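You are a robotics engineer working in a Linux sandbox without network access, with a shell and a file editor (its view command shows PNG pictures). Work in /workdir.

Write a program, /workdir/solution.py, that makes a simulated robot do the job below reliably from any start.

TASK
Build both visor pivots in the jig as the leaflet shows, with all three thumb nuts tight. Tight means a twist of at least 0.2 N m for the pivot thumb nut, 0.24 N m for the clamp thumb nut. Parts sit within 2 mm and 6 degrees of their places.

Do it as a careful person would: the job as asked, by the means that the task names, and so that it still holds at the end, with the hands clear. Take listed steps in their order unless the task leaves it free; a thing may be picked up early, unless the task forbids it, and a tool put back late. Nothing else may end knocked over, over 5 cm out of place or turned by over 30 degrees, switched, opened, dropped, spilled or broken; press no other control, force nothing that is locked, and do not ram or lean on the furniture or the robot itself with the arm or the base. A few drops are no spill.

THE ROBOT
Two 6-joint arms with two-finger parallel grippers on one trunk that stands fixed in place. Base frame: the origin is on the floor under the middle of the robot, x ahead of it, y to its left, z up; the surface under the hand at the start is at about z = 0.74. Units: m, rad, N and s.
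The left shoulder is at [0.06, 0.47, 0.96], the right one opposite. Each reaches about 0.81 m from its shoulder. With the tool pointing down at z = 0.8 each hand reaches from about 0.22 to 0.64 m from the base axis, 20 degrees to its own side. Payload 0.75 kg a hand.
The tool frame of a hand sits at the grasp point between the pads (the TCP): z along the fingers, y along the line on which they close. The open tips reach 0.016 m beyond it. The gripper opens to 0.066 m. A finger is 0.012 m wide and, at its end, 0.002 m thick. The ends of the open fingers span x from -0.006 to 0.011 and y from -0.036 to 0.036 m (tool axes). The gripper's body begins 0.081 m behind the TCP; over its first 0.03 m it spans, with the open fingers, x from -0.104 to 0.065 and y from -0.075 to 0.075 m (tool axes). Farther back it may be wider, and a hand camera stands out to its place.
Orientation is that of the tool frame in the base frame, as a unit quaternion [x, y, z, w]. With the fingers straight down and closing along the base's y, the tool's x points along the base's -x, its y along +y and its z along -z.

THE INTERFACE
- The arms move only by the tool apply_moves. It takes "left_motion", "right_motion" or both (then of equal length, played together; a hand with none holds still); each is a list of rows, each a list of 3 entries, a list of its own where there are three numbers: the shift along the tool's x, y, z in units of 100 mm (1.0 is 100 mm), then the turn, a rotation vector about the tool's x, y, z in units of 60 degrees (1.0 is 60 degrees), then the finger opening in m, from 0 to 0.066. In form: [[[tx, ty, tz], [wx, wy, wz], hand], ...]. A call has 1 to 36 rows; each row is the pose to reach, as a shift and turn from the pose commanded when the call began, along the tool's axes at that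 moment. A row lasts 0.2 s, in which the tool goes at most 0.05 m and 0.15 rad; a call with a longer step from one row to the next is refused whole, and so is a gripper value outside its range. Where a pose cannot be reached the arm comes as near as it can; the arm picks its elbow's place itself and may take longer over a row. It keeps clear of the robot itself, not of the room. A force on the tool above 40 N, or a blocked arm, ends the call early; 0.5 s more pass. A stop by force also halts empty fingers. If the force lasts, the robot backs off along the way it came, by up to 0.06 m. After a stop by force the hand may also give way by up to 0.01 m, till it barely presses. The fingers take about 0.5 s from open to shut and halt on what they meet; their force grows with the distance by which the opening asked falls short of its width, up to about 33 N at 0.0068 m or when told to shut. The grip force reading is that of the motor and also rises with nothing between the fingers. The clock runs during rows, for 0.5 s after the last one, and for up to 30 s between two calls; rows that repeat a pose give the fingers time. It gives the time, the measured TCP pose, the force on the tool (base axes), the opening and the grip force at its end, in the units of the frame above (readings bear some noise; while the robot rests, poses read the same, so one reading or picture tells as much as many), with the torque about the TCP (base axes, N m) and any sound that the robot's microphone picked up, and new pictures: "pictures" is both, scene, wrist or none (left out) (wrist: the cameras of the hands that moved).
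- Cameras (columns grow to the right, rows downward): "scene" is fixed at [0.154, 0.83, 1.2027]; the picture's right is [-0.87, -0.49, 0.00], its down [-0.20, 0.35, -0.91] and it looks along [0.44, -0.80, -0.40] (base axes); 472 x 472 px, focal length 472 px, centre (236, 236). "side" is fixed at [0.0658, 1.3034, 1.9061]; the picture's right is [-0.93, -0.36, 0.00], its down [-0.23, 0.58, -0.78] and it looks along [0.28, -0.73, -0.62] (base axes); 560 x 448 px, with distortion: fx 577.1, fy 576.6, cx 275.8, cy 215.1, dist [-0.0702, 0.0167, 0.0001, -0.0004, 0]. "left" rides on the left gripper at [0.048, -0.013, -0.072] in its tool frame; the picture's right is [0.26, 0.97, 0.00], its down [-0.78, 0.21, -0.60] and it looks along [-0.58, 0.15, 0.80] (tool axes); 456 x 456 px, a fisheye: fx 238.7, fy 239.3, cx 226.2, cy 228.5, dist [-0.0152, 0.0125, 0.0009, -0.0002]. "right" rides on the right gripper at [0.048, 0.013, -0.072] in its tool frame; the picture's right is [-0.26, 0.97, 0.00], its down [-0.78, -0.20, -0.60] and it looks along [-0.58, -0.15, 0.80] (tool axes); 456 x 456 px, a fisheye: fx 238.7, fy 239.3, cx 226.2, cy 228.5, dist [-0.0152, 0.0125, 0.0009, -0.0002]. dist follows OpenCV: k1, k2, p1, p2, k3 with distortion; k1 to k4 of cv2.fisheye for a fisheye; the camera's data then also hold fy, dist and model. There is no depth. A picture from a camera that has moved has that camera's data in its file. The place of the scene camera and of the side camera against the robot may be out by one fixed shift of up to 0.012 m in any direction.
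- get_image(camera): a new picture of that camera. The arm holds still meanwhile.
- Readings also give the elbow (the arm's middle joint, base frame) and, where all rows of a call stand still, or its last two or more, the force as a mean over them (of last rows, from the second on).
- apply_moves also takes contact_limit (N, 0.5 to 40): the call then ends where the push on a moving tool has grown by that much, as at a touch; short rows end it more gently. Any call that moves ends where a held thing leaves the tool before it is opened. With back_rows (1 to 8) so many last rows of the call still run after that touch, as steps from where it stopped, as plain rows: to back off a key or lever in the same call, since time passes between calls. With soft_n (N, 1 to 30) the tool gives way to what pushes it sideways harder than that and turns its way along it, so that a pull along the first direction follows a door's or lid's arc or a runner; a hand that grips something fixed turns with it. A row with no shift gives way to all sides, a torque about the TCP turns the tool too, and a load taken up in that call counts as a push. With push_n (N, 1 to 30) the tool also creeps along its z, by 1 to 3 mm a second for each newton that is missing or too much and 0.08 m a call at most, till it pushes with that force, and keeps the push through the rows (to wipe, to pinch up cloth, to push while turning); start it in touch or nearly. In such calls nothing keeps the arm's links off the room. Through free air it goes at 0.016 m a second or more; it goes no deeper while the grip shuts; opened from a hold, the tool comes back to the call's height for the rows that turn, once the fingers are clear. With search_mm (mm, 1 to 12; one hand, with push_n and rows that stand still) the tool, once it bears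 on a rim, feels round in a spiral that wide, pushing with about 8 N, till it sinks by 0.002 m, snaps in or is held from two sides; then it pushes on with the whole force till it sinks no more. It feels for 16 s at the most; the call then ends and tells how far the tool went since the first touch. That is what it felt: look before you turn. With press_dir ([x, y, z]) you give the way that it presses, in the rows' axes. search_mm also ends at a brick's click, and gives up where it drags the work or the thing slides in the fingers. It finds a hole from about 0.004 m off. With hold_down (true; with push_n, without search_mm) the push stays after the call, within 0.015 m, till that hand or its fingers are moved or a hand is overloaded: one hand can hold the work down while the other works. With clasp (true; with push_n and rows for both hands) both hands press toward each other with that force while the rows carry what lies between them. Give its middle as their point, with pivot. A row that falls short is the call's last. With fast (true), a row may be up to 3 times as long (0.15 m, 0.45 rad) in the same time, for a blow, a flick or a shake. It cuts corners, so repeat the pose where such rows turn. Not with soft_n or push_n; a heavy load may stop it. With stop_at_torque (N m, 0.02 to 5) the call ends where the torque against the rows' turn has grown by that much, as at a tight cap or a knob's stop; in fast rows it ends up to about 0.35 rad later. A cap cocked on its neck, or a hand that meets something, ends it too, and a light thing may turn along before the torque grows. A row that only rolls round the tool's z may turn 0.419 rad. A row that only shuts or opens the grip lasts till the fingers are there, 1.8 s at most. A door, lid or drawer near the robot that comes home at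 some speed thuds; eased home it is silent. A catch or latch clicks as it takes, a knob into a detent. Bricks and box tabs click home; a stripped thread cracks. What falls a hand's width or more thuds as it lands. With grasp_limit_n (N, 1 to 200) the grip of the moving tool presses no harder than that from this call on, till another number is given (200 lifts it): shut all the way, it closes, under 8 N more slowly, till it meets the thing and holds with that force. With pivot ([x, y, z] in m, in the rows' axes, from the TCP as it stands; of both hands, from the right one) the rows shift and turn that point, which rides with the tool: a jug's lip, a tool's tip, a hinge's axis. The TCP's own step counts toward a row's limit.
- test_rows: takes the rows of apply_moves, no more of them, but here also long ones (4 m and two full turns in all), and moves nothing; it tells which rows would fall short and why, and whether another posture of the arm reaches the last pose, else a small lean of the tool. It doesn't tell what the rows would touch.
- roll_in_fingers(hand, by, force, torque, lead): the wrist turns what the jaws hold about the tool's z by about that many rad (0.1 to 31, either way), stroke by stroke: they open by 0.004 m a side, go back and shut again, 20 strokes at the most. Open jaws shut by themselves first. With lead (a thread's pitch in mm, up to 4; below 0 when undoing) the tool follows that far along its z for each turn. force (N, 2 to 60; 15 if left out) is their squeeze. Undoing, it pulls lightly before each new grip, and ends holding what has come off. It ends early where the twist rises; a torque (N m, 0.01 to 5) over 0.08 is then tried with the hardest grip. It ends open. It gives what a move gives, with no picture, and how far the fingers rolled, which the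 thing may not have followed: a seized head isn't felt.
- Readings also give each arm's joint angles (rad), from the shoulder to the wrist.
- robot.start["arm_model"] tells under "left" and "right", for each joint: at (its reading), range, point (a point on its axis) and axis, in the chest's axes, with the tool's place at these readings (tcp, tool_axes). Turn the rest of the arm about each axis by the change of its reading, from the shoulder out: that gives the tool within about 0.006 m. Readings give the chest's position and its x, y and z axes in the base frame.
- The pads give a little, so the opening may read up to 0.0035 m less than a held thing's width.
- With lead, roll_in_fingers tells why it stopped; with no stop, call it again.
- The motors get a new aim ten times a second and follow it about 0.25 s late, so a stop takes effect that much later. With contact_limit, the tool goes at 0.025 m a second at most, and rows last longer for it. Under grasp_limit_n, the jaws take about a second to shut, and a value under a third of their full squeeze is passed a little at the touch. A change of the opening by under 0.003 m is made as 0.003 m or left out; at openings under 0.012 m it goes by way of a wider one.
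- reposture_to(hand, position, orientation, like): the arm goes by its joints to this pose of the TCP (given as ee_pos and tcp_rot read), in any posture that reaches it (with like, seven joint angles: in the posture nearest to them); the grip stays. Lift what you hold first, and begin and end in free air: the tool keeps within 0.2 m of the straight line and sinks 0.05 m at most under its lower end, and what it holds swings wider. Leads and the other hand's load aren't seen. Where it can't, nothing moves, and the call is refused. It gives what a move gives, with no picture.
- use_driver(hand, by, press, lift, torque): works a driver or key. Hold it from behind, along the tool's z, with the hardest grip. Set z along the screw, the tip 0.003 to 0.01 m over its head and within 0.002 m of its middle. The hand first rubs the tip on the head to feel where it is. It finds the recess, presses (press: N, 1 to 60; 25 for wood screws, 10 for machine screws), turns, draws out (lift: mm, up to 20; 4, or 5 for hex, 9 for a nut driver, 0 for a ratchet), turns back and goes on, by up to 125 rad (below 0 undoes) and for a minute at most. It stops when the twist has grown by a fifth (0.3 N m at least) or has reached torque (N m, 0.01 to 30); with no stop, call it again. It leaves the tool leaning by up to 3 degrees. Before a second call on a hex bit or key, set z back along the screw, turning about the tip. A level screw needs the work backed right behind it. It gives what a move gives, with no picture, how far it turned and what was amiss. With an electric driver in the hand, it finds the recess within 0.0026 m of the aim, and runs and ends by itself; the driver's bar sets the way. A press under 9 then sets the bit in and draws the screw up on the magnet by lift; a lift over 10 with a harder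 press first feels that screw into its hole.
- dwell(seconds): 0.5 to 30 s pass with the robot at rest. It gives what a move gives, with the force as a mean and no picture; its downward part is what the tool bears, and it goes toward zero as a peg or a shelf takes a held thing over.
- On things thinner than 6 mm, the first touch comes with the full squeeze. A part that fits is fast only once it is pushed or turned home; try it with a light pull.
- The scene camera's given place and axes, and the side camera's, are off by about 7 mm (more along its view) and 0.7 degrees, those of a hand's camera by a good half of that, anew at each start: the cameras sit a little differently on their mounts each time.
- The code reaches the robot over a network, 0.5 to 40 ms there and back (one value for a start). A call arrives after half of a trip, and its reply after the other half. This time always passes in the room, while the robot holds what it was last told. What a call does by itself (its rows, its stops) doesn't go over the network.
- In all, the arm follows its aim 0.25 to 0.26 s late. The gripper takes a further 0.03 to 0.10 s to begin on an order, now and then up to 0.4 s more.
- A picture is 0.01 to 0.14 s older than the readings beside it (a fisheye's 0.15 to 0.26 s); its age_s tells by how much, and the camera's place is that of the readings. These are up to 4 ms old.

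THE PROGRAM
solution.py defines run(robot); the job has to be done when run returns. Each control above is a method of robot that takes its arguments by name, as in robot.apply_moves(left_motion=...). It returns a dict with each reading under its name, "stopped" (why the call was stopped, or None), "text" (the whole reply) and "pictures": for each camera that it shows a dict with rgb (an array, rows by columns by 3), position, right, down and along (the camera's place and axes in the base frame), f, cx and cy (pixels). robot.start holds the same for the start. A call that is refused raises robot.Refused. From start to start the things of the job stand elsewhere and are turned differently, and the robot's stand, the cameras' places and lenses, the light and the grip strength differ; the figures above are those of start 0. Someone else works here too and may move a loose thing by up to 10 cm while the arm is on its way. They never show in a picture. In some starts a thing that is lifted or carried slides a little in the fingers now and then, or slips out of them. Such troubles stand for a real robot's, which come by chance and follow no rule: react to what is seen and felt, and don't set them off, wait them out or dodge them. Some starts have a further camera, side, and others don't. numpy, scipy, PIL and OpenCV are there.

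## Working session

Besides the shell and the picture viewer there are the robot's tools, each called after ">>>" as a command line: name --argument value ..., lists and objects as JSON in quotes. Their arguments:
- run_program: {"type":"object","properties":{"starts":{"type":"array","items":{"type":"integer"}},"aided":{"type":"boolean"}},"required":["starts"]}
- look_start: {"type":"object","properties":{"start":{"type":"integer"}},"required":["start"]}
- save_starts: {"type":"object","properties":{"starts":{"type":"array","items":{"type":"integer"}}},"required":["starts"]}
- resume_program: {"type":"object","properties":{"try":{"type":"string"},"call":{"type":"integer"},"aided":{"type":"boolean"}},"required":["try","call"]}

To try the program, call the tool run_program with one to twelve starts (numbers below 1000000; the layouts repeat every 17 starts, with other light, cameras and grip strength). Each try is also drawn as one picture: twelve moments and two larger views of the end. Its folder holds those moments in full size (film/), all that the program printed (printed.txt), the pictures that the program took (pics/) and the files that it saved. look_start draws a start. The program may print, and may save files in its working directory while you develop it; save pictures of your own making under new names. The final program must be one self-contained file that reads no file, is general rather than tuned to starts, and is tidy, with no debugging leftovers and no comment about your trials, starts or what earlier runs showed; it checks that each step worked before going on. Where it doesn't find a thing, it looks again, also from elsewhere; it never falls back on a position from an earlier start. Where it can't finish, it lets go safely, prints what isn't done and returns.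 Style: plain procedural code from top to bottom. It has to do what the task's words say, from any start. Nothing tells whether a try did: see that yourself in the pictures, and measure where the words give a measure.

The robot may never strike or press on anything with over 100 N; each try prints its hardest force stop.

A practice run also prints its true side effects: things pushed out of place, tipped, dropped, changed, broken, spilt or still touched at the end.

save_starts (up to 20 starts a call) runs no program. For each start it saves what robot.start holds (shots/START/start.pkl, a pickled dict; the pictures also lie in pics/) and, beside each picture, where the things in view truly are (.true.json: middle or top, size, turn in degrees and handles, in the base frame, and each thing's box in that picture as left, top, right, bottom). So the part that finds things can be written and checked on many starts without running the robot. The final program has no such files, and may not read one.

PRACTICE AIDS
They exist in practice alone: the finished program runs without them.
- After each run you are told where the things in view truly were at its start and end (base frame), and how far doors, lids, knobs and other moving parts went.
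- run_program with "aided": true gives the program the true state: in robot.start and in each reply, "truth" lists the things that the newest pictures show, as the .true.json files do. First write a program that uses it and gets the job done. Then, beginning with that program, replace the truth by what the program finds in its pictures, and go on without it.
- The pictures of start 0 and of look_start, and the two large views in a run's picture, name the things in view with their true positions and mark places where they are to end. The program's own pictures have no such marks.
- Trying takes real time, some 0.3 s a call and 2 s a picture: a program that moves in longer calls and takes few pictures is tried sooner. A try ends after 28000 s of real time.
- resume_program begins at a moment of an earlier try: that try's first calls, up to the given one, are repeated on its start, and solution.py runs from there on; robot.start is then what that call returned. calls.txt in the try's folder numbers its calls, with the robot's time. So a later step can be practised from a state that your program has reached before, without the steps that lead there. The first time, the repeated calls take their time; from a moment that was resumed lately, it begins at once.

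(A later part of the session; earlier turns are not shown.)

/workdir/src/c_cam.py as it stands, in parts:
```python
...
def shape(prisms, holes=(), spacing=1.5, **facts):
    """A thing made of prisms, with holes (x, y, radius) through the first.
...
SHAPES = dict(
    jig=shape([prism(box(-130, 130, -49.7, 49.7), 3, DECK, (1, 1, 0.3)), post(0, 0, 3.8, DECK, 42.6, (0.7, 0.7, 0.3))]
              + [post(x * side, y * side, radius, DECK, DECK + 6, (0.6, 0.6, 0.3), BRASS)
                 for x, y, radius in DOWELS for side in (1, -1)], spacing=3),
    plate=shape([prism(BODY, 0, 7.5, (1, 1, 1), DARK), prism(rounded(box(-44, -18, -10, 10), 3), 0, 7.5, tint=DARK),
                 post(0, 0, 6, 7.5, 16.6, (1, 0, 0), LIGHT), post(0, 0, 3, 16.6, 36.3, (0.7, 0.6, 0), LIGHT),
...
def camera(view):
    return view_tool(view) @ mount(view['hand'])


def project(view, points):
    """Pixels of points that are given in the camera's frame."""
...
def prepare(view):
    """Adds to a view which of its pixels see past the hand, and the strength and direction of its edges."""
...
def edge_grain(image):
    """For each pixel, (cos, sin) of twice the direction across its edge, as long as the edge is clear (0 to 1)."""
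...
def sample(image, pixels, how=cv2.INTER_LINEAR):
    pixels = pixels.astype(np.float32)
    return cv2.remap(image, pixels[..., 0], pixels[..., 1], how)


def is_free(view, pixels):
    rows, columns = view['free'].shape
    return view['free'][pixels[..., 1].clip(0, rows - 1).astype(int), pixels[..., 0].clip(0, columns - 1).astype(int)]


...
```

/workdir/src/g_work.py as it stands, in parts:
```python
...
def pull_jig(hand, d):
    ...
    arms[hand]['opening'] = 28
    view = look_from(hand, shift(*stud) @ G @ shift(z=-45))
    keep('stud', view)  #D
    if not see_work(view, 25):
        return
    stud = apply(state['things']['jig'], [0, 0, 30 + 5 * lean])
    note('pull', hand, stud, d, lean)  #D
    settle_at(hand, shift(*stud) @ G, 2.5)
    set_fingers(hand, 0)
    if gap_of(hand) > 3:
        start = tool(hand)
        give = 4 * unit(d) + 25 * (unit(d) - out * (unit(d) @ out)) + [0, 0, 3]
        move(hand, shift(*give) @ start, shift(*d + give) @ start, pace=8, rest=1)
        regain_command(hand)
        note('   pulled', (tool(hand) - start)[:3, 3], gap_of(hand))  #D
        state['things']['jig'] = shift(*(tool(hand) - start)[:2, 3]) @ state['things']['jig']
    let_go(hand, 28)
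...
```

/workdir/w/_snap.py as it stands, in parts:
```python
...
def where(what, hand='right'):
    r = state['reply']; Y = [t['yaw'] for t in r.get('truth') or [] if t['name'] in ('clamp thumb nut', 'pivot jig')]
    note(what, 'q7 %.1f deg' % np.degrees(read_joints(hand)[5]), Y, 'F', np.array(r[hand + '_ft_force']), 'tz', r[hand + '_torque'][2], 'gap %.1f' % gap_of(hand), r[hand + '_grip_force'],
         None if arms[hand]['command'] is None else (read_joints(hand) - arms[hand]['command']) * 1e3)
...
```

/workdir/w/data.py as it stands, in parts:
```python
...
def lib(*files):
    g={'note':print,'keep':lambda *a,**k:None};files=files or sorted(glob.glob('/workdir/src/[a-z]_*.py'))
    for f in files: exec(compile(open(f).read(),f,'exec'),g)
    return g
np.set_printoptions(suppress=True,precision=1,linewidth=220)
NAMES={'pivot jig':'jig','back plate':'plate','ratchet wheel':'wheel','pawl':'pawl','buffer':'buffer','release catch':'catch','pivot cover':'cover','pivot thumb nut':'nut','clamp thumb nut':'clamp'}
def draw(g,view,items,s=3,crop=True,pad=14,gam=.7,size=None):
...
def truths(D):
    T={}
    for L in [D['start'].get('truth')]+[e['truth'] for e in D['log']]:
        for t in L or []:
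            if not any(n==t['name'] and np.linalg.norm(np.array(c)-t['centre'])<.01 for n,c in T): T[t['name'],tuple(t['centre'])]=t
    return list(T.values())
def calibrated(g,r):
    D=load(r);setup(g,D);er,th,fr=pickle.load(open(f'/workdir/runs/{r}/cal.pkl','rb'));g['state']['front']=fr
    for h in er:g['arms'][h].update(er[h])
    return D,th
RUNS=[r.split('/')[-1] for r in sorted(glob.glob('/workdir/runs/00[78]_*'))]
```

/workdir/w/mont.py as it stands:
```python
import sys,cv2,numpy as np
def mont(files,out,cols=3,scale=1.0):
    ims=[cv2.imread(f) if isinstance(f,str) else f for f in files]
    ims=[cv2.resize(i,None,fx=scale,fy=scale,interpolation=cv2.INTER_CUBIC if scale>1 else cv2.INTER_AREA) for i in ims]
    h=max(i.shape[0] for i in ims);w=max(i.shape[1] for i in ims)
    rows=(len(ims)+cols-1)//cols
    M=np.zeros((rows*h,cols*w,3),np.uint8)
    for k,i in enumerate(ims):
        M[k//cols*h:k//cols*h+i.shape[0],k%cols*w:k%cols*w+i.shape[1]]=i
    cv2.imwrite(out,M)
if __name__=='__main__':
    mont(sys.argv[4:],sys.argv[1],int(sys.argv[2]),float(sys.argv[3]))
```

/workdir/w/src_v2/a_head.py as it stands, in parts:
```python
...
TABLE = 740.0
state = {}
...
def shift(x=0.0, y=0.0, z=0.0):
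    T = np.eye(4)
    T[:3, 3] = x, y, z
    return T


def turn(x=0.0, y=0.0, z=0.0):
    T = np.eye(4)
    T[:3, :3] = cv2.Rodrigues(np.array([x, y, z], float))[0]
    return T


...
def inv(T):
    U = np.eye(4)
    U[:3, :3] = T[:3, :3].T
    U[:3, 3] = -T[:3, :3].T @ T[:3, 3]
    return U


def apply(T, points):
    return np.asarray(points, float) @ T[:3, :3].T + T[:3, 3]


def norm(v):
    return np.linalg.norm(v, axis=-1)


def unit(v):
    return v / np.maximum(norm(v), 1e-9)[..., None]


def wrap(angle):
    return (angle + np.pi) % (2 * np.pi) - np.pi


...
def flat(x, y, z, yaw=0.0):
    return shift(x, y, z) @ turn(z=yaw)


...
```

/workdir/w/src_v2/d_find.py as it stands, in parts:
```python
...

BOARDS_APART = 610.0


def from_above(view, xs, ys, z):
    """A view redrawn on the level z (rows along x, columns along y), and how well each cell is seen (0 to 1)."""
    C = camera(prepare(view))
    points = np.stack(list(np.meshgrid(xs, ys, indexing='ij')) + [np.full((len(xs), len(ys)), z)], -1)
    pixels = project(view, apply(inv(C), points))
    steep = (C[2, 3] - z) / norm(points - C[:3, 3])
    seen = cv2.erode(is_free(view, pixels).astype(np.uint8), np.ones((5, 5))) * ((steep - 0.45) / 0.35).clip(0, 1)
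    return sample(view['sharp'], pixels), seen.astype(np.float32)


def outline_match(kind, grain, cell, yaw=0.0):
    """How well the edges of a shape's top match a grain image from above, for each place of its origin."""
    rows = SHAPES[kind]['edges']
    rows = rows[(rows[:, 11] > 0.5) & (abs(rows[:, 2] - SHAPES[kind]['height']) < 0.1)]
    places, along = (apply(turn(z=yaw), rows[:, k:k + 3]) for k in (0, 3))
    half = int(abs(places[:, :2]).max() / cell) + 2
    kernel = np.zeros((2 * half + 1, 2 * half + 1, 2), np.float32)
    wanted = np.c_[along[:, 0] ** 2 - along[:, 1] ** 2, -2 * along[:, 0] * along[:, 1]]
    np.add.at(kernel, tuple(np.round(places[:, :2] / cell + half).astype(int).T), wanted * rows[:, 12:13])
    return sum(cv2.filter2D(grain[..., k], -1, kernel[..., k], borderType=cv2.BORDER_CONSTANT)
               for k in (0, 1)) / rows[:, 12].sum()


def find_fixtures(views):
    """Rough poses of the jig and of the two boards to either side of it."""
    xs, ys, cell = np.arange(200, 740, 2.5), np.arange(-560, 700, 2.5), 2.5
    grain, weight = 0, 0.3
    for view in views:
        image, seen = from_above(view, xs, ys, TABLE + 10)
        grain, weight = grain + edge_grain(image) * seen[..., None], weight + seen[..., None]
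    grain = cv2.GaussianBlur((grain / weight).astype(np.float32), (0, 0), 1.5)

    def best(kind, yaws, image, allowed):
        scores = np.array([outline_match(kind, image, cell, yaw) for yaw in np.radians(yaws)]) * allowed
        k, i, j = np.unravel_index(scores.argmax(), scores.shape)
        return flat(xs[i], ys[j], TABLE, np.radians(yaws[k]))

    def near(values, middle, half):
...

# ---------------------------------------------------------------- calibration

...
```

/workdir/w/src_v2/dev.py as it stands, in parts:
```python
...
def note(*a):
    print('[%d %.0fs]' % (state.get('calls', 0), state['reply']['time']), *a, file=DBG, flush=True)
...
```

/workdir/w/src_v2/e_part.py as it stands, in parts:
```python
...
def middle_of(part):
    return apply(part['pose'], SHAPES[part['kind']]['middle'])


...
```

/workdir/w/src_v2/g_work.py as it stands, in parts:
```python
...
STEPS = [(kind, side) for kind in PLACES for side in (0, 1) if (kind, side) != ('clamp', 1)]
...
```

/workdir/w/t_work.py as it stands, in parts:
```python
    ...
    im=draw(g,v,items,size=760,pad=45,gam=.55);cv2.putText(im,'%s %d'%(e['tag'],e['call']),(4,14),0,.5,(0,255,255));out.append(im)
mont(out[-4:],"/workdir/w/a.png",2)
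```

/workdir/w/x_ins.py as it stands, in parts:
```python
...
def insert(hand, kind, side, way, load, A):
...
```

```bash
cd /workdir && export OMP_NUM_THREADS=1 OPENBLAS_NUM_THREADS=1 && sed -i 's/    set_fingers(hand, 0)$/    set_fingers(hand, 0, grasp_limit_n=200)/' src/g_work.py && ls -d runs/00[78]_* runs/01[23]_start* | xargs -P2 -n4 python w/t_cal.py 2>&1 | grep -v "^   " | cut -c1-200
```

```text
007_start0 jig [-7.5 -8.   0. ] [4.  4.1 0.2] front 282.5 L [506.2 305.8   1.7] R [ 497.6 -301.7    0.5] n 21 6 miss 2.8 2 t 2.9 6.5
007_start1 jig [-6.  10.5  1. ] [-1.8  0.9  0.6] front 235.0 L [444.1 256.   -2.2] R [ 434.7 -353.1   -0.4] n 23 8 miss 3.3 5 t 2.9 6.5
008_start19 jig [-6. -7. -3.] [ 2.3  3.5 -0.1] front 232.5 L [441.  458.2   0.4] R [ 455.1 -148.     0.8] n 21 7 miss 2.9 2 t 2.5 6.7
008_start20 jig [-6.  0.  0.] [ 2.4 -0.1  0.7] front 235.0 L [419.4 339.8   2.2] R [ 445.4 -257.    -0.2] n 22 7 miss 2.3 3 t 3.0 7.0
008_start21 jig [  3.  -12.5   1. ] [9.9 1.3 0.2] front 292.5 L [506.8 312.3  -1.9] R [ 499.7 -288.9    7.3] n 22 6 miss 2.5 2 t 3.2 6.9
008_start22 jig [-6.  7. -3.] [ 2.5 -2.9 -0.4] front 235.0 L [424.9 242.3   1.2] R [ 441.4 -358.9    0. ] n 25 9 miss 3.0 2 t 2.7 6.8
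008_start24 jig [ 6. -9.  1.] [-5.6  2.6  0.5] front 237.5 L [441.7 385.1  -0.7] R [ 436.  -252.1    0.3] n 23 6 miss 2.9 2 t 2.6 7.3
008_start25 jig [ 7.5 -2.5 -3. ] [ 1.8 -0.1 -0.1] front 292.5 L [485.5 275.2  -0.3] R [ 471.5 -308.    -0.3] n 23 6 miss 2.5 2 t 2.8 7.3
008_start26 jig [  5. -13.   0.] [-1.2  6.3  1. ] front 242.5 L [432.  411.8   0.8] R [ 442.1 -199.5    0.5] n 22 6 miss 3.3 2 t 3.1 6.8
008_start27 jig [-10.    8.5  -2. ] [ 2.1 -3.7 -0.4] front 242.5 L [426.1 457.   -0.2] R [ 443.6 -157.3   -1.2] n 24 8 miss 2.6 4 t 2.8 7.7
008_start29 jig [17.   9.5 -1. ] [-3.3 -4.  -0.7] front 245.0 L [440.9 249.8  -0.4] R [ 406.1 -368.4   -2.3] n 24 8 miss 2.6 1 t 2.7 7.1
008_start30 jig [ 0.  -1.5  1. ] [-3.2  1.9 -0.1] front 282.5 L [480.7 253.4 -22.1] R [ 460.  -307.5   21. ] n 22 5 miss 3.3 5 t 2.5 8.4
008_start31 jig [ 4.5  3.  -2. ] [ 2.7 -0.3  0.2] front 245.0 L [442.  454.5   0. ] R [ 418.7 -158.7   -1.1] n 26 8 miss 2.9 4 t 3.1 8.4
008_start32 jig [-6.5 -2.   1. ] [ 3.2  0.2 -0.6] front 235.0 L [398.1 377.4   1. ] R [ 426.  -248.1  -15. ] n 23 6 miss 2.5 5 t 2.8 7.4
012_start1 jig [-6.  8.  1.] [-1.8  1.   0.7] front 232.5 L [443.6 255.5  -2.2] R [ 435.1 -352.3   -0.3] n 23 8 miss 3.5 6 t 2.6 6.5
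012_start22 jig [-3.5  4.5 -6. ] [ 2.1 -3.5 -0.5] front 235.0 L [366.2 241.2   0.6] R [ 440.9 -359.3    0. ] n 23 8 miss 2.9 3 t 2.4 6.9
013_start1 jig [-6.  8.  1.] [-1.5  0.7  0.6] front 235.0 L [443.9 255.5  -2.2] R [ 435.3 -352.4   -0.3] n 23 8 miss 2.8 4 t 2.5 6.2
013_start22 jig [-3.5  4.5 -6. ] [ 2.6 -3.7 -0.5] front 235.0 L [425.7 241.7   1.2] R [ 440.9 -359.3   -0.1] n 23 8 miss 2.8 3 t 2.7 7.1
```

```bash
cd /workdir && export OMP_NUM_THREADS=1 OPENBLAS_NUM_THREADS=1 && cat > w/t_top.py <<'E'
import sys,time;sys.path.insert(0,'w')
from data import *
g=lib();g['note']=lambda *a:None;G=type('G',(),g);out=[]
for r in sys.argv[1:]:
    D,th=calibrated(g,r);V=[e['view'] for e in D['log'] if e['tag']=='survey'][:12]
    c=1.25;xs,ys=np.arange(170,720,c),np.arange(-560,700,c);A,W=0,1e-6
    for v in V:
        im,s=G.from_above(v,xs,ys,748);s=s[...,None]**4;A=A+im*s;W=W+s
    im=np.ascontiguousarray(((A/W).clip(0,255)[...,::-1]).astype(np.uint8))
    for n,T in th.items():
        P=G.apply(T,G.SHAPES['jig' if n=='jig' else 'board']['corners'][:4]);cv2.polylines(im,[((P[:,1::-1]-[ys[0],xs[0]])/c).astype(np.int32)],True,(255,0,255),1)
    k=int((G.state['front']-xs[0])/c);im[k,::4]=(0,0,255)
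    im=np.ascontiguousarray(im[::-1,::-1]);cv2.putText(im,r,(4,14),0,.5,(0,255,255));out.append(im)
mont(out,'/workdir/w/a.png',2)
E
python w/t_top.py 008_start30 008_start32 012_start22 008_start21
```

```text
(no output)
```

View /workdir/w/a.png

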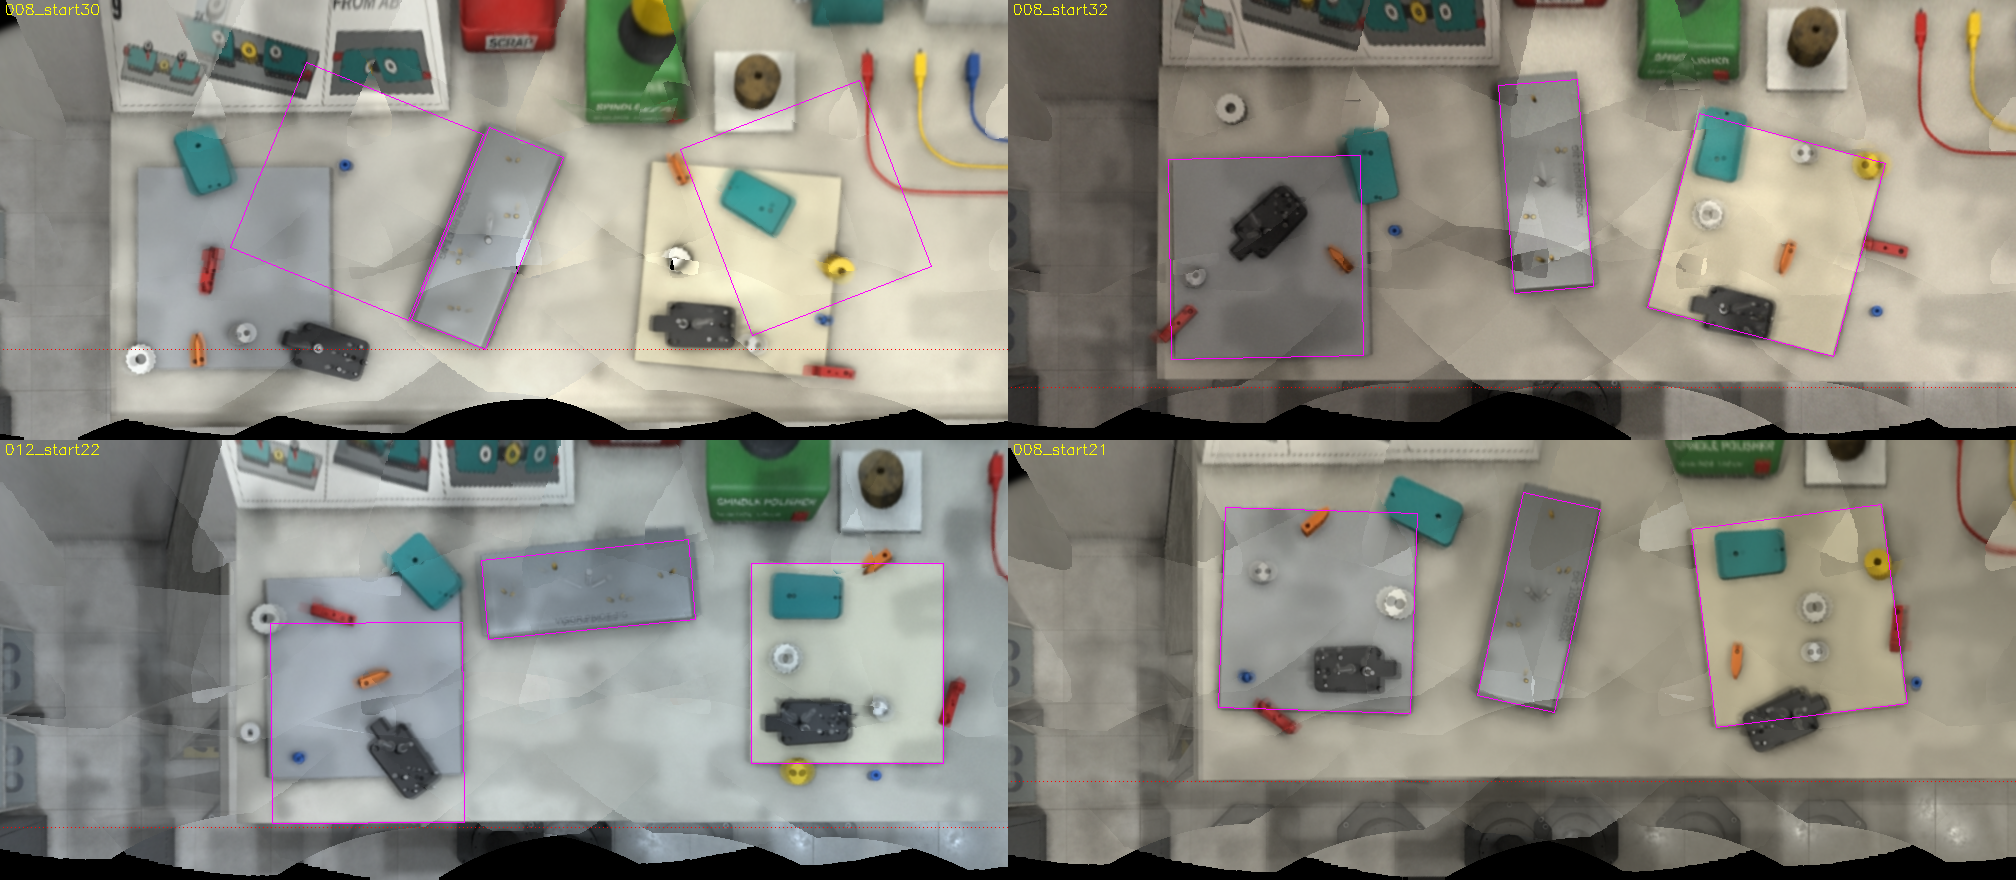

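```bash
cd /workdir && export OMP_NUM_THREADS=1 OPENBLAS_NUM_THREADS=1 && cat > w/t_col.py <<'E'
import sys,time;sys.path.insert(0,'w')
from data import *
g=lib();g['note']=lambda *a:None;G=type('G',(),g);out=[];S={}
for r in RUNS:
    D,th=calibrated(g,r);V=[e['view'] for e in D['log'] if e['tag']=='survey'][:12]
    c=2.;xs,ys=np.arange(170,720,c),np.arange(-600,700,c);A,W=0,1e-6
    for h in ('left','right'):
        L=[G.from_above(v,xs,ys,752) for v in V if v['hand']==h]
        white=np.median(np.concatenate([im[(s>.8)&((xs>300)&(xs<560))[:,None]] for im,s in L]),0)
        for im,s in L: s=s[...,None]**3;A=A+np.log((im+6)/(white+6))*s;W=W+s
    A=A/W;yb=A[...,:2].mean(2)-A[...,2]
    J=[t for t in truths(D) if t['name']=='pivot jig'][0];d=th['jig'][:2,3]-np.array(J['centre'][:2])*1e3
    for t in truths(D):
        if t['name'] in NAMES:
            k=NAMES[t['name']];p=np.array(t['centre'][:2])*1e3+d;i,j=((p-[xs[0],ys[0]])/c).round().astype(int);n=3 if k in('buffer','pawl','catch') else 5
            P=A[i-n:i+n+1,j-n:j+n+1].reshape(-1,3);sat=np.ptp(P,axis=1);S.setdefault(k,[]).append(P[np.argsort(-sat)[:12]].mean(0) if k not in('plate','wheel','nut','jig') else np.median(P,0))
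    out.append(((yb[::-1,::-1]/.2).clip(-1,1)*127+128).astype(np.uint8)[...,None].repeat(3,2))
np.set_printoptions(precision=2)
for k,v in S.items():
    v=np.array(v);f=np.c_[v.mean(1),v[:,0]-v[:,1],v[:,:2].mean(1)-v[:,2]];u=G.unit(v-v.mean(1,keepdims=True));print(k,len(v),'L,rg,yb min',f.min(0),'med',np.median(f,0),'max',f.max(0),'hue',np.percentile(np.degrees(np.arctan2(f[:,2]*1.155,f[:,1])),[0,10,50,90,100]).round(),'sat',np.percentile(np.hypot(f[:,1],f[:,2]*1.155),[0,50,100]))
mont(out[:12],'/workdir/w/a.png',3)
E
python w/t_col.py
```

```text
jig 14 L,rg,yb min [-0.32 -0.04 -0.08] med [-0.22 -0.03 -0.07] max [-0.03 -0.01 -0.02] hue [-122. -115. -112. -112. -111.] sat [0.03 0.09 0.1 ]
plate 28 L,rg,yb min [-1.14 -0.04 -0.11] med [-0.94 -0.01 -0.06] max [-0.77  0.01 -0.01] hue [-107. -106. -101.  -76.  -65.] sat [0.01 0.06 0.13]
wheel 28 L,rg,yb min [ 0.   -0.04 -0.08] med [ 0.14 -0.01 -0.01] max [0.47 0.02 0.04] hue [-139. -118. -106.   79.  159.] sat [0.   0.04 0.11]
pawl 30 L,rg,yb min [-0.93  0.01  0.05] med [-0.38  0.55  0.98] max [0.05 0.69 1.23] hue [59. 61. 64. 66. 84.] sat [0.06 1.25 1.56]
buffer 28 L,rg,yb min [-0.93 -0.56 -0.93] med [-0.72 -0.49 -0.82] max [-0.52 -0.36 -0.62] hue [-119. -118. -117. -115. -114.] sat [0.8  1.07 1.21]
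catch 28 L,rg,yb min [-1.09  0.85  0.39] med [-0.84  1.1   0.58] max [-0.58  1.26  0.73] hue [28. 28. 31. 33. 34.] sat [0.97 1.3  1.51]
cover 28 L,rg,yb min [-0.7  -1.25 -0.65] med [-0.53 -0.86 -0.5 ] max [-0.31 -0.73 -0.38] hue [-149. -149. -147. -145. -145.] sat [0.85 1.05 1.46]
nut 28 L,rg,yb min [-0.39 -0.02 -0.07] med [-0.03 -0.01 -0.02] max [0.1  0.02 0.05] hue [-135. -115. -105.   61.   69.] sat [0.01 0.03 0.09]
clamp 14 L,rg,yb min [-1.5   0.12  1.11] med [-0.85  0.18  1.44] max [-0.38  0.22  1.77] hue [82. 83. 84. 85. 85.] sat [1.29 1.68 2.06]
```

View /workdir/w/a.png

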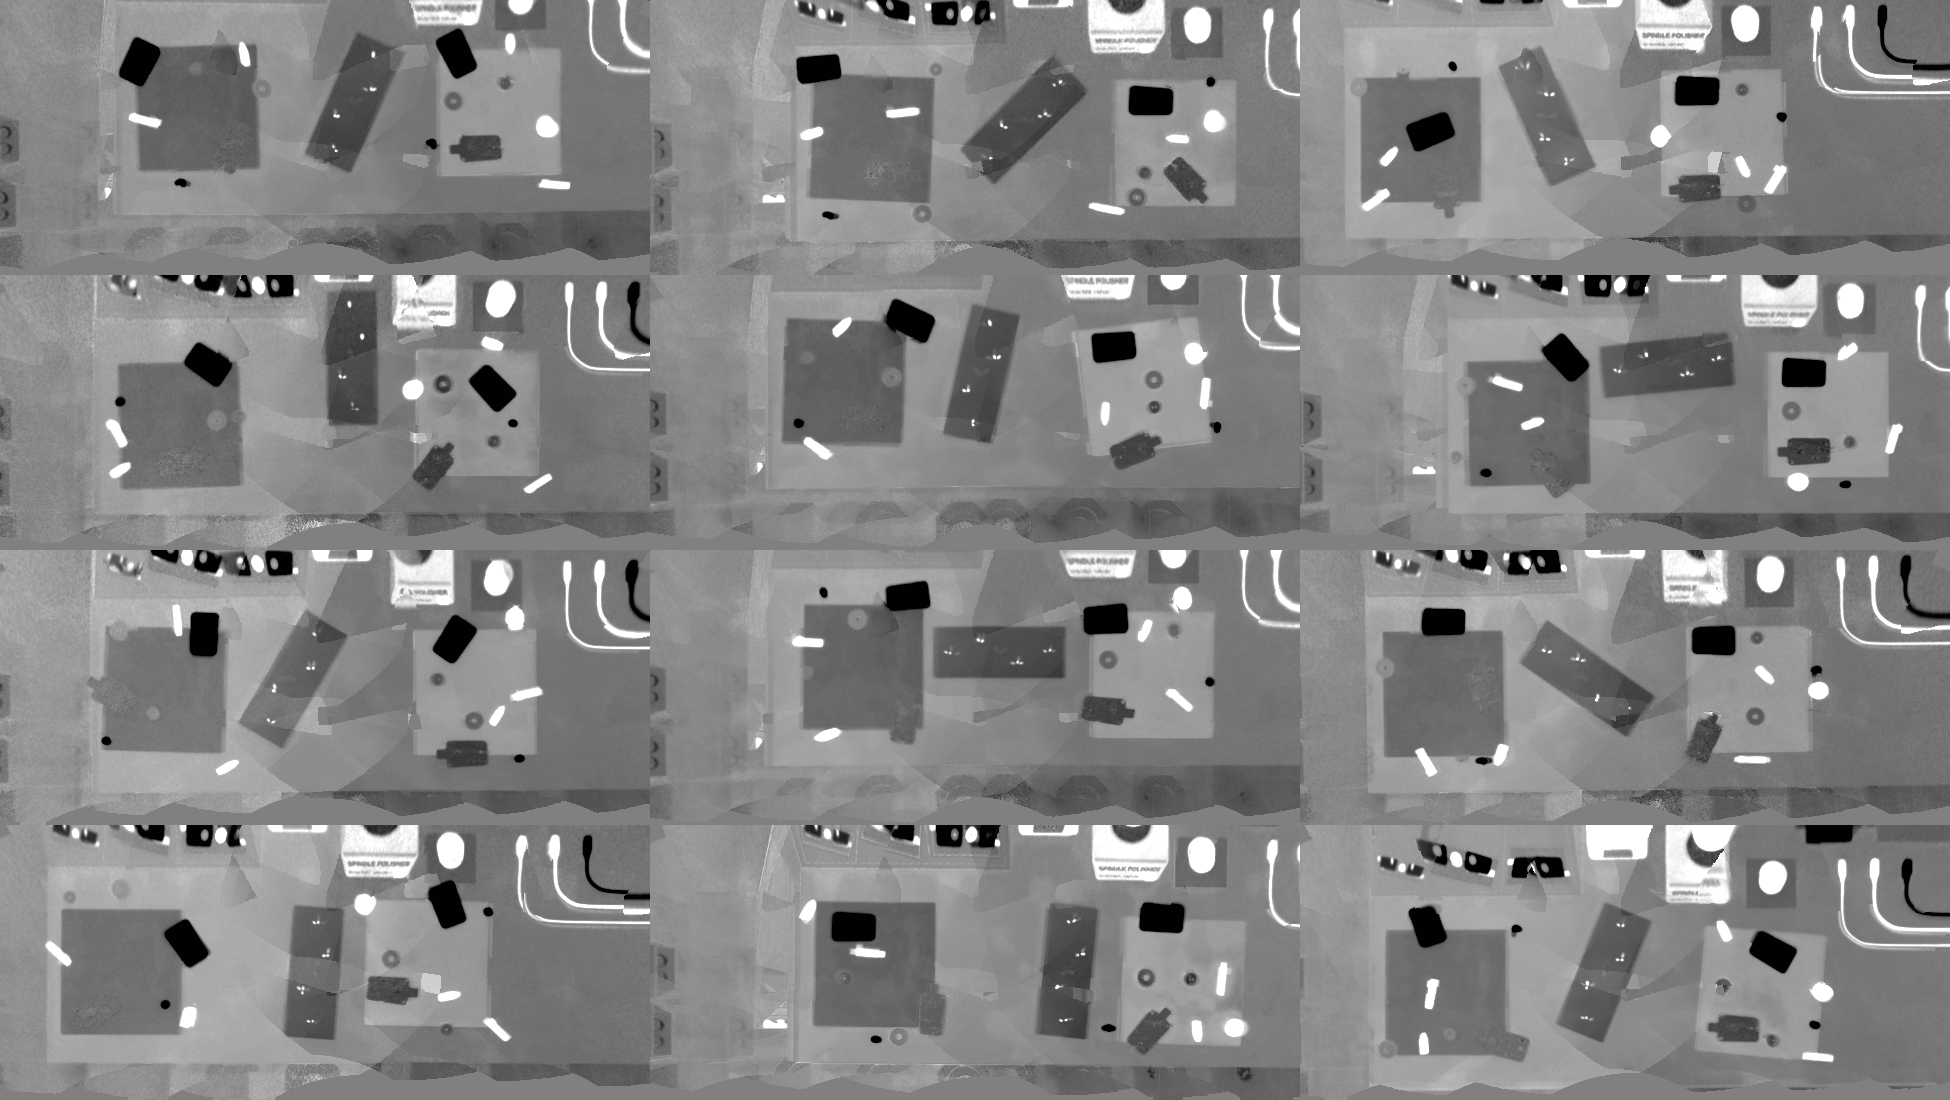

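```bash
cd /workdir && export OMP_NUM_THREADS=1 OPENBLAS_NUM_THREADS=1 && python - <<'E'
s=open('src/d_find.py').read()
old=s[s.index("BOARDS_APART ="):s.index("# ---------------------------------------------------------------- calibration")]
new='''BOARDS_APART = 610.0
HUES = dict(catch=31, pawl=63, clamp=85, cover=-147, buffer=-117)      # degrees, as colours_of measures them


def grid_of(cell):
    """The places of the cells of a map of the table: rows along x, columns along y."""
    return np.stack(np.meshgrid(np.arange(150, 740, cell), np.arange(-650, 750, cell), indexing='ij'), -1)


def from_above(views, points, feature):
    """The mean over all views of a feature of the table as it looks from above, the steepest views counting most."""
    total, weight = 0, 0.02
    for view in views:
        C = camera(prepare(view))
        white = np.percentile([other['rgb'][100:300:4, 130:330:4] for other in views if other['hand'] == view['hand']],
                              60, axis=(0, 1, 2))
        pixels = project(view, apply(inv(C), points))
        steep = (((C[2, 3] - points[..., 2]) / norm(points - C[:3, 3]) - 0.45) / 0.45).clip(0, 1)
        seen = (cv2.erode(is_free(view, pixels).astype(np.uint8), np.ones((7, 7))) * steep ** 3)[..., None]
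        total = total + feature(sample(view['sharp'], pixels) * np.float32(150 / white)) * seen.astype(np.float32)
        weight = weight + seen
    return (total / weight).astype(np.float32)


def colours_of(image):
    """Lightness, redness and yellowness against the table."""
    red, green, blue = np.moveaxis(np.log((image + 6) / 156), -1, 0)
    return (red + green + blue) / 3, red - green, (red + green - 2 * blue) * 0.578


def outline_match(kind, grain, cell, yaw=0.0):
    """How well the edges of a shape's top match a grain image from above, for each place of its origin."""
    rows = SHAPES[kind]['edges']
    rows = rows[(rows[:, 11] > 0.5) & (abs(rows[:, 2] - SHAPES[kind]['height']) < 0.1)]
    places, along = (apply(turn(z=yaw), rows[:, k:k + 3]) for k in (0, 3))
    half = int(abs(places[:, :2]).max() / cell) + 2
    kernel = np.zeros((2 * half + 1, 2 * half + 1, 2), np.float32)
    wanted = np.c_[along[:, 0] ** 2 - along[:, 1] ** 2, -2 * along[:, 0] * along[:, 1]]
    np.add.at(kernel, tuple(np.round(places[:, :2] / cell + half).astype(int).T), wanted * rows[:, 12:13])
    return sum(cv2.filter2D(grain[..., k], -1, kernel[..., k], borderType=cv2.BORDER_CONSTANT)
               for k in (0, 1)) / rows[:, 12].sum()


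def area_match(kind, image, cell, yaw, rim):
    """By how much an image from above is higher inside a shape than on a rim round it, for each place of its middle."""
    half = int((SHAPES[kind]['size'] + rim) / cell) + 2
    corners = apply(turn(z=yaw), SHAPES[kind]['corners'] - SHAPES[kind]['middle'])[:, 1::-1] / cell + half
    inside = np.zeros((2 * half + 1,) * 2, np.uint8)
    cv2.fillConvexPoly(inside, cv2.convexHull(np.round(corners * 16).astype(np.int32)), 1, shift=4)
    around = cv2.dilate(inside, np.ones((3, 3)), iterations=round(rim / cell)) - inside
    return cv2.filter2D(image, -1, inside / inside.sum() - around / around.sum(), borderType=cv2.BORDER_CONSTANT)


def find_fixtures(views):
    """Rough poses of the jig and of the two boards to either side of it: the left board and the jig are bluer than
    the table, the right board is yellower. Also finds the table's front edge."""
    def feature(image):
        _, red, yellow = colours_of(image)
        return np.dstack([edge_grain(image), (yellow / 0.08).clip(-1, 1) * (np.hypot(red, yellow) < 0.3)])

    def best(kind, degrees, tint, allowed):
        scores = np.array([outline_match(kind, image, cell, yaw) + tint * area_match(kind, image[..., 2], cell, yaw, 25)
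                           for yaw in np.radians(degrees)])
        k, i, j = np.unravel_index(np.where(allowed, scores, -9).argmax(), scores.shape)
        return flat(x[i, j], y[i, j], TABLE, np.radians(degrees[k]))

    cell, slants = 2.5, np.arange(-24, 25, 3)
    x, y = np.moveaxis(grid_of(cell), -1, 0)
    image = cv2.GaussianBlur(from_above(views, np.dstack([x, y, 0 * x + TABLE + 10]), feature), (0, 0), 1.5)
    left = best('board', slants, -1, (abs(x - 450) < 120) & (abs(y - 360) < 200))
    right = best('board', slants, 1, (abs(x - left[0, 3]) < 80) & (abs(y - left[1, 3] + BOARDS_APART) < 80))
    middle = (left + right)[:2, 3] / 2
    across = np.percentile(-image[:, abs(y[0] - middle[1]) < 300, 0], 40, axis=1)
    state['front'] = x[np.where(abs(middle[0] - x[:, 0] - 197) < 42, across, -9).argmax(), 0]
    jig = best('jig', np.arange(0, 180, 3), -0.7, (abs(x - middle[0]) < 190) & (abs(y - middle[1]) < 170))
    return dict(left=left, right=right, jig=jig)


def find_parts(views):
    """Rough poses of all parts that are still to be fitted: by their colours, wheels and pivot nuts by their rims."""
    def feature(image):
        light, red, yellow = colours_of(image)
        vivid, grain = np.hypot(red, yellow), edge_grain(image)
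        maps = [(vivid > 0.45) * (abs(wrap(np.arctan2(yellow, red) - np.radians(hue))) < 0.2) for hue in HUES.values()]
        maps.append(((-light - 0.45) / 0.25).clip(0, 1) * (vivid < 0.35))
        grey = cv2.blur(np.float32((vivid < 0.3) & (light > -0.55)), (15, 15))
        maps += [cv2.dilate(outline_match(kind, cv2.blur(grain, (2, 2)), cell) * grey, np.ones((5, 5)))
                 for kind in ('wheel', 'nut')]
        return np.dstack(maps).astype(np.float32)

    cell, things, parts = 1.25, state['things'], []
    points = np.dstack([grid_of(cell), np.full(grid_of(cell).shape[:2], TABLE + 12)])
    points[..., 2] += 20 * (abs(apply(inv(things['jig']), points)[..., :2]) < (130, 50)).all(-1)
    maps = cv2.GaussianBlur(from_above(views, points, feature), (0, 0), 1)
    zone = (abs(points[..., 0] - state['front'] - 190) < 195) & (points[..., 1] < things['left'][1, 3] + 170) \\
        & (points[..., 1] > things['right'][1, 3] - 260)
    for kind, image in zip(list(HUES) + ['plate', 'wheel', 'nut'], np.moveaxis(maps, -1, 0)):
        middle, plain = SHAPES[kind]['middle'], kind in ('wheel', 'nut')
        yaws = [0] if SHAPES[kind].get('round') else np.radians(np.arange(0, 360 if kind == 'plate' else 180, 12))
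        scores = np.array([image if plain else area_match(kind, image, cell, yaw, 8) for yaw in yaws]) * zone
        known = [(other, things['jig'] @ T) for other, T in state['built']] + [(p['kind'], p['pose']) for p in parts]
        for other, T in known:
            if other == kind or plain and other in ('wheel', 'clamp'):
                scores *= norm(points - apply(T, SHAPES[other]['middle']) * [1, 1, 0] - points * [0, 0, 1]) > 18
        for wrong, point in state['mistaken']:
            scores *= (wrong != kind) | (norm(points[..., :2] - point[:2]) > 15)
        for _ in range(sum(job[0] == kind for job in STEPS[len(state['built']):])):
            k, i, j = np.unravel_index(scores.argmax(), scores.shape)
            note('found', kind, points[i, j], round(float(scores.max()), 2))  #D
            if scores[k, i, j] > 0.1:
                pose = flat(*points[i, j] - [0, 0, 8], yaws[k]) @ shift(*-middle[:2])
                parts.append(dict(kind=kind, pose=pose, flat=False))
            scores *= norm(points - points[i, j]) > min(2 * SHAPES[kind]['size'], 50)
        note('  next', kind, round(float(scores.max()), 2))  #D
    return parts


'''
s=s.replace(old,new)
open('src/d_find.py','w').write(s)
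E
cat > w/t_find.py <<'E'
import sys,time;sys.path.insert(0,'w')
from data import *
g=lib();G=type('G',(),g)
for r in sys.argv[1:]:
    D,th=calibrated(g,r[5:]);V=[e['view'] for e in D['log'] if e['tag']=='survey'][:12]
    G.state.update(things=th,built=[],mistaken=[]);N=[];g['note']=lambda *a:N.append(a)
    t0=time.time();P=G.find_parts(V);t0=time.time()-t0;TT=truths(D)
    J=[t for t in TT if t['name']=='pivot jig'][0];d=th['jig'][:2,3]-np.array(J['centre'][:2])*1e3
    s=''
    for k in G.PLACES:
        e=[min(G.norm(G.middle_of(p)[:2]-d-np.array(t['centre'][:2])*1e3) for t in TT if NAMES.get(t['name'])==k) for p in P if p['kind']==k]
        s+=' | %s %.0f %.2f/%.2f'%(k[:3],max(e),min(n[3] for n in N if n[:2]==('found',k)),[n[2] for n in N if n[:2]==('  next',k)][0])
    print(r[5:],len(P),s,'%.0fs'%t0)
E
ls -d runs/00[78]_* runs/012_start22 | xargs -P2 -n4 python w/t_cal.py 2>&1 | grep -v "^   " | cut -c1-200; ls -d runs/00[78]_* runs/012_start22 | xargs -P2 -n4 python w/t_find.py
```

```text
007_start0 jig [-5. -8.  0.] [4.  4.  0.2] front 282.5 L [506.2 305.8   1.7] R [ 497.5 -301.7    0.5] n 21 6 miss 2.7 2 t 3.5 5.5
007_start1 jig [1.5 3.  1. ] [-1.8  0.9  0.6] front 237.5 L [444.1 256.   -2.2] R [ 434.7 -353.1   -0.4] n 23 8 miss 3.3 5 t 3.2 5.7
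008_start19 jig [-6. -7. -3.] [ 2.3  3.5 -0.1] front 235.0 L [441.  458.2   0.4] R [ 455.1 -148.     0.8] n 21 7 miss 2.9 2 t 3.6 5.6
008_start20 jig [-6.  0.  0.] [ 2.5 -0.1  0.6] front 235.0 L [420.6 339.9   2. ] R [ 445.6 -257.1   -0.3] n 22 7 miss 2.7 3 t 3.1 5.4
008_start21 jig [ 3.  12.5 -2. ] [9.9 1.4 0.2] front 287.5 L [506.7 312.4  -1.8] R [ 499.7 -288.8    7.3] n 22 6 miss 2.5 1 t 3.9 6.2
008_start22 jig [-1.   9.5 -6. ] [ 2.5 -3.  -0.4] front 230.0 L [425.1 242.4   1.3] R [ 441.4 -358.8    0. ] n 25 9 miss 2.8 3 t 3.4 6.4
008_start24 jig [ -1.5 -11.5   4. ] [-5.3  2.3  0.5] front 235.0 L [442.7 370.9  -1.9] R [ 436.  -252.4    0.3] n 23 6 miss 2.8 1 t 3.6 5.9
008_start25 jig [ 5.  -2.5  0. ] [ 1.7 -0.  -0.1] front 292.5 L [485.4 275.2  -0.3] R [ 471.5 -308.    -0.3] n 23 6 miss 2.5 2 t 3.3 5.7
008_start31 jig [2.  5.5 1. ] [ 2.7 -0.3  0.2] front 242.5 L [442.  454.5  -0. ] R [ 418.7 -158.7   -1.1] n 26 8 miss 2.9 4 t 3.6 6.1
008_start32 jig [-1.5 -2.   1. ] [ 3.4 -0.  -0.6] front 237.5 L [398.4 379.    1. ] R [ 426.1 -248.2  -15. ] n 23 6 miss 2.7 4 t 2.8 5.3
012_start22 jig [ 1.5  4.5 -3. ] [ 2.3 -3.8 -0.5] front 230.0 L [425.3 241.3   1.3] R [ 440.9 -359.5   -0. ] n 23 8 miss 2.8 3 t 3.1 6.0
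008_start26 jig [  5. -13.   0.] [-1.2  6.3  1. ] front 242.5 L [432.1 411.8   0.8] R [ 442.1 -199.6    0.6] n 22 6 miss 3.3 2 t 3.2 5.6
008_start27 jig [ 5.  6. -2.] [ 2.  -3.7 -0.4] front 245.0 L [425.9 456.9  -0.2] R [ 443.6 -157.3   -1.2] n 24 8 miss 2.7 4 t 2.7 5.4
008_start29 jig [ 2.   9.5 -1. ] [-3.3 -3.9 -0.7] front 245.0 L [440.9 250.   -0.5] R [ 406.1 -368.3   -2.3] n 24 8 miss 2.6 1 t 3.1 5.9
008_start30 jig [-5. -9.  1.] [-2.5  2.7  0. ] front 202.5 L [383.9 410.8   0.5] R [ 383.1 -223.4   -5.3] n 23 6 miss 3.2 6 t 3.6 5.3
008_start21 15  | pla 4 0.38/0.29 | cla 3 0.71/0.14 | paw 2 0.79/0.05 | buf 4 0.61/0.02 | cat 4 0.74/0.28 | whe 2 0.61/0.49 | cov 2 0.73/0.22 | nut 1 0.63/0.28 6s
008_start22 15  | pla 2 0.53/0.50 | cla 2 0.81/0.03 | paw 4 0.72/0.06 | buf 3 0.65/0.02 | cat 1 0.77/0.24 | whe 3 0.51/0.39 | cov 1 0.82/0.21 | nut 3 0.66/0.30 6s
008_start24 15  | pla 218 0.41/0.37 | cla 4 0.57/0.12 | paw 3 0.58/0.08 | buf 3 0.71/0.00 | cat 2 0.75/0.24 | whe 4 0.62/0.45 | cov 3 0.85/0.21 | nut 4 0.63/0.28 6s
008_start25 15  | pla 3 0.70/0.30 | cla 1 0.67/0.11 | paw 5 0.72/0.10 | buf 6 0.71/0.00 | cat 1 0.78/0.24 | whe 4 0.63/0.39 | cov 1 0.82/0.20 | nut 7 0.40/0.26 7s
007_start0 15  | pla 5 0.61/0.32 | cla 6 0.78/0.11 | paw 4 0.71/0.04 | buf 5 0.63/0.01 | cat 4 0.77/0.22 | whe 6 0.58/0.37 | cov 6 0.77/0.19 | nut 9 0.53/0.28 6s
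007_start1 15  | pla 4 0.66/0.38 | cla 5 0.79/0.04 | paw 4 0.74/0.08 | buf 5 0.54/0.05 | cat 5 0.73/0.21 | whe 2 0.60/0.44 | cov 3 0.85/0.20 | nut 2 0.62/0.36 5s
008_start19 15  | pla 3 0.73/0.34 | cla 2 0.79/0.12 | paw 3 0.79/0.04 | buf 5 0.74/0.00 | cat 4 0.76/0.23 | whe 2 0.53/0.40 | cov 5 0.76/0.19 | nut 313 0.35/0.33 6s
008_start20 15  | pla 5 0.71/0.50 | cla 1 0.78/0.13 | paw 2 0.76/0.06 | buf 2 0.70/0.00 | cat 1 0.77/0.22 | whe 3 0.72/0.47 | cov 1 0.85/0.19 | nut 1 0.65/0.27 7s
008_start31 15  | pla 2 0.77/0.38 | cla 1 0.77/0.12 | paw 3 0.73/0.09 | buf 1 0.64/0.00 | cat 1 0.69/0.26 | whe 2 0.52/0.41 | cov 2 0.84/0.20 | nut 3 0.63/0.23 7s
008_start32 15  | pla 4 0.72/0.40 | cla 1 0.75/0.12 | paw 2 0.75/0.07 | buf 4 0.63/0.00 | cat 5 0.72/0.25 | whe 1 0.66/0.47 | cov 2 0.81/0.21 | nut 5 0.57/0.26 6s
012_start22 15  | pla 2 0.52/0.49 | cla 1 0.80/0.03 | paw 4 0.72/0.03 | buf 2 0.68/0.00 | cat 2 0.79/0.24 | whe 4 0.51/0.39 | cov 3 0.82/0.20 | nut 2 0.64/0.28 6s
008_start26 15  | pla 6 0.65/0.26 | cla 6 0.82/0.12 | paw 5 0.76/0.07 | buf 6 0.54/0.02 | cat 7 0.70/0.21 | whe 6 0.61/0.35 | cov 7 0.80/0.18 | nut 320 0.25/0.24 7s
008_start27 15  | pla 3 0.77/0.35 | cla 1 0.73/0.13 | paw 2 0.69/0.10 | buf 2 0.79/0.00 | cat 4 0.78/0.27 | whe 3 0.58/0.32 | cov 2 0.82/0.20 | nut 3 0.51/0.28 6s
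008_start29 15  | pla 4 0.67/0.29 | cla 4 0.81/0.12 | paw 6 0.70/0.20 | buf 3 0.63/0.01 | cat 7 0.74/0.28 | whe 4 0.58/0.46 | cov 8 0.83/0.20 | nut 7 0.69/0.26 6s
008_start30 15  | pla 3 0.51/0.32 | cla 4 0.74/0.12 | paw 7 0.74/0.23 | buf 5 0.64/0.00 | cat 4 0.76/0.26 | whe 126 0.46/0.41 | cov 3 0.80/0.20 | nut 144 0.34/0.25 7s
```

```bash
cd /workdir && export OMP_NUM_THREADS=1 OPENBLAS_NUM_THREADS=1 && cat > w/t_top.py <<'E'
import sys,time;sys.path.insert(0,'w')
from data import *
g=lib();g['note']=lambda *a:None;G=type('G',(),g);out=[]
for r in sys.argv[1:]:
    D,th=calibrated(g,r);V=[e['view'] for e in D['log'] if e['tag']=='survey'][:12];G.state.update(things=th,built=[],mistaken=[])
    c=1.25;P=G.grid_of(c);o=P[0,0]
    im=G.from_above(V,np.dstack([P,0*P[...,0]+752]),lambda im:im)
    im=np.ascontiguousarray((im*1.2).clip(0,255)[...,::-1].astype(np.uint8))
    for n,T in list(th.items())+[(p['kind'],p['pose']) for p in G.find_parts(V)]:
        Q=G.apply(T,G.SHAPES[n if n in G.SHAPES else 'board']['corners']);cv2.polylines(im,[cv2.convexHull(((Q[:,1::-1]-o[::-1])/c).astype(np.int32))],True,(0,255,0) if n=='nut' else (255,0,255),1)
    k=int((G.state['front']-o[0])/c);im[k,::4]=(0,0,255)
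    im=np.ascontiguousarray(im[::-1,::-1][:,80:-80]);cv2.putText(im,r,(4,14),0,.5,(0,255,255));out.append(im)
mont(out,'/workdir/w/a.png',2)
E
python w/t_top.py 008_start24 008_start19 008_start26 008_start30
```

```text
(no output)
```

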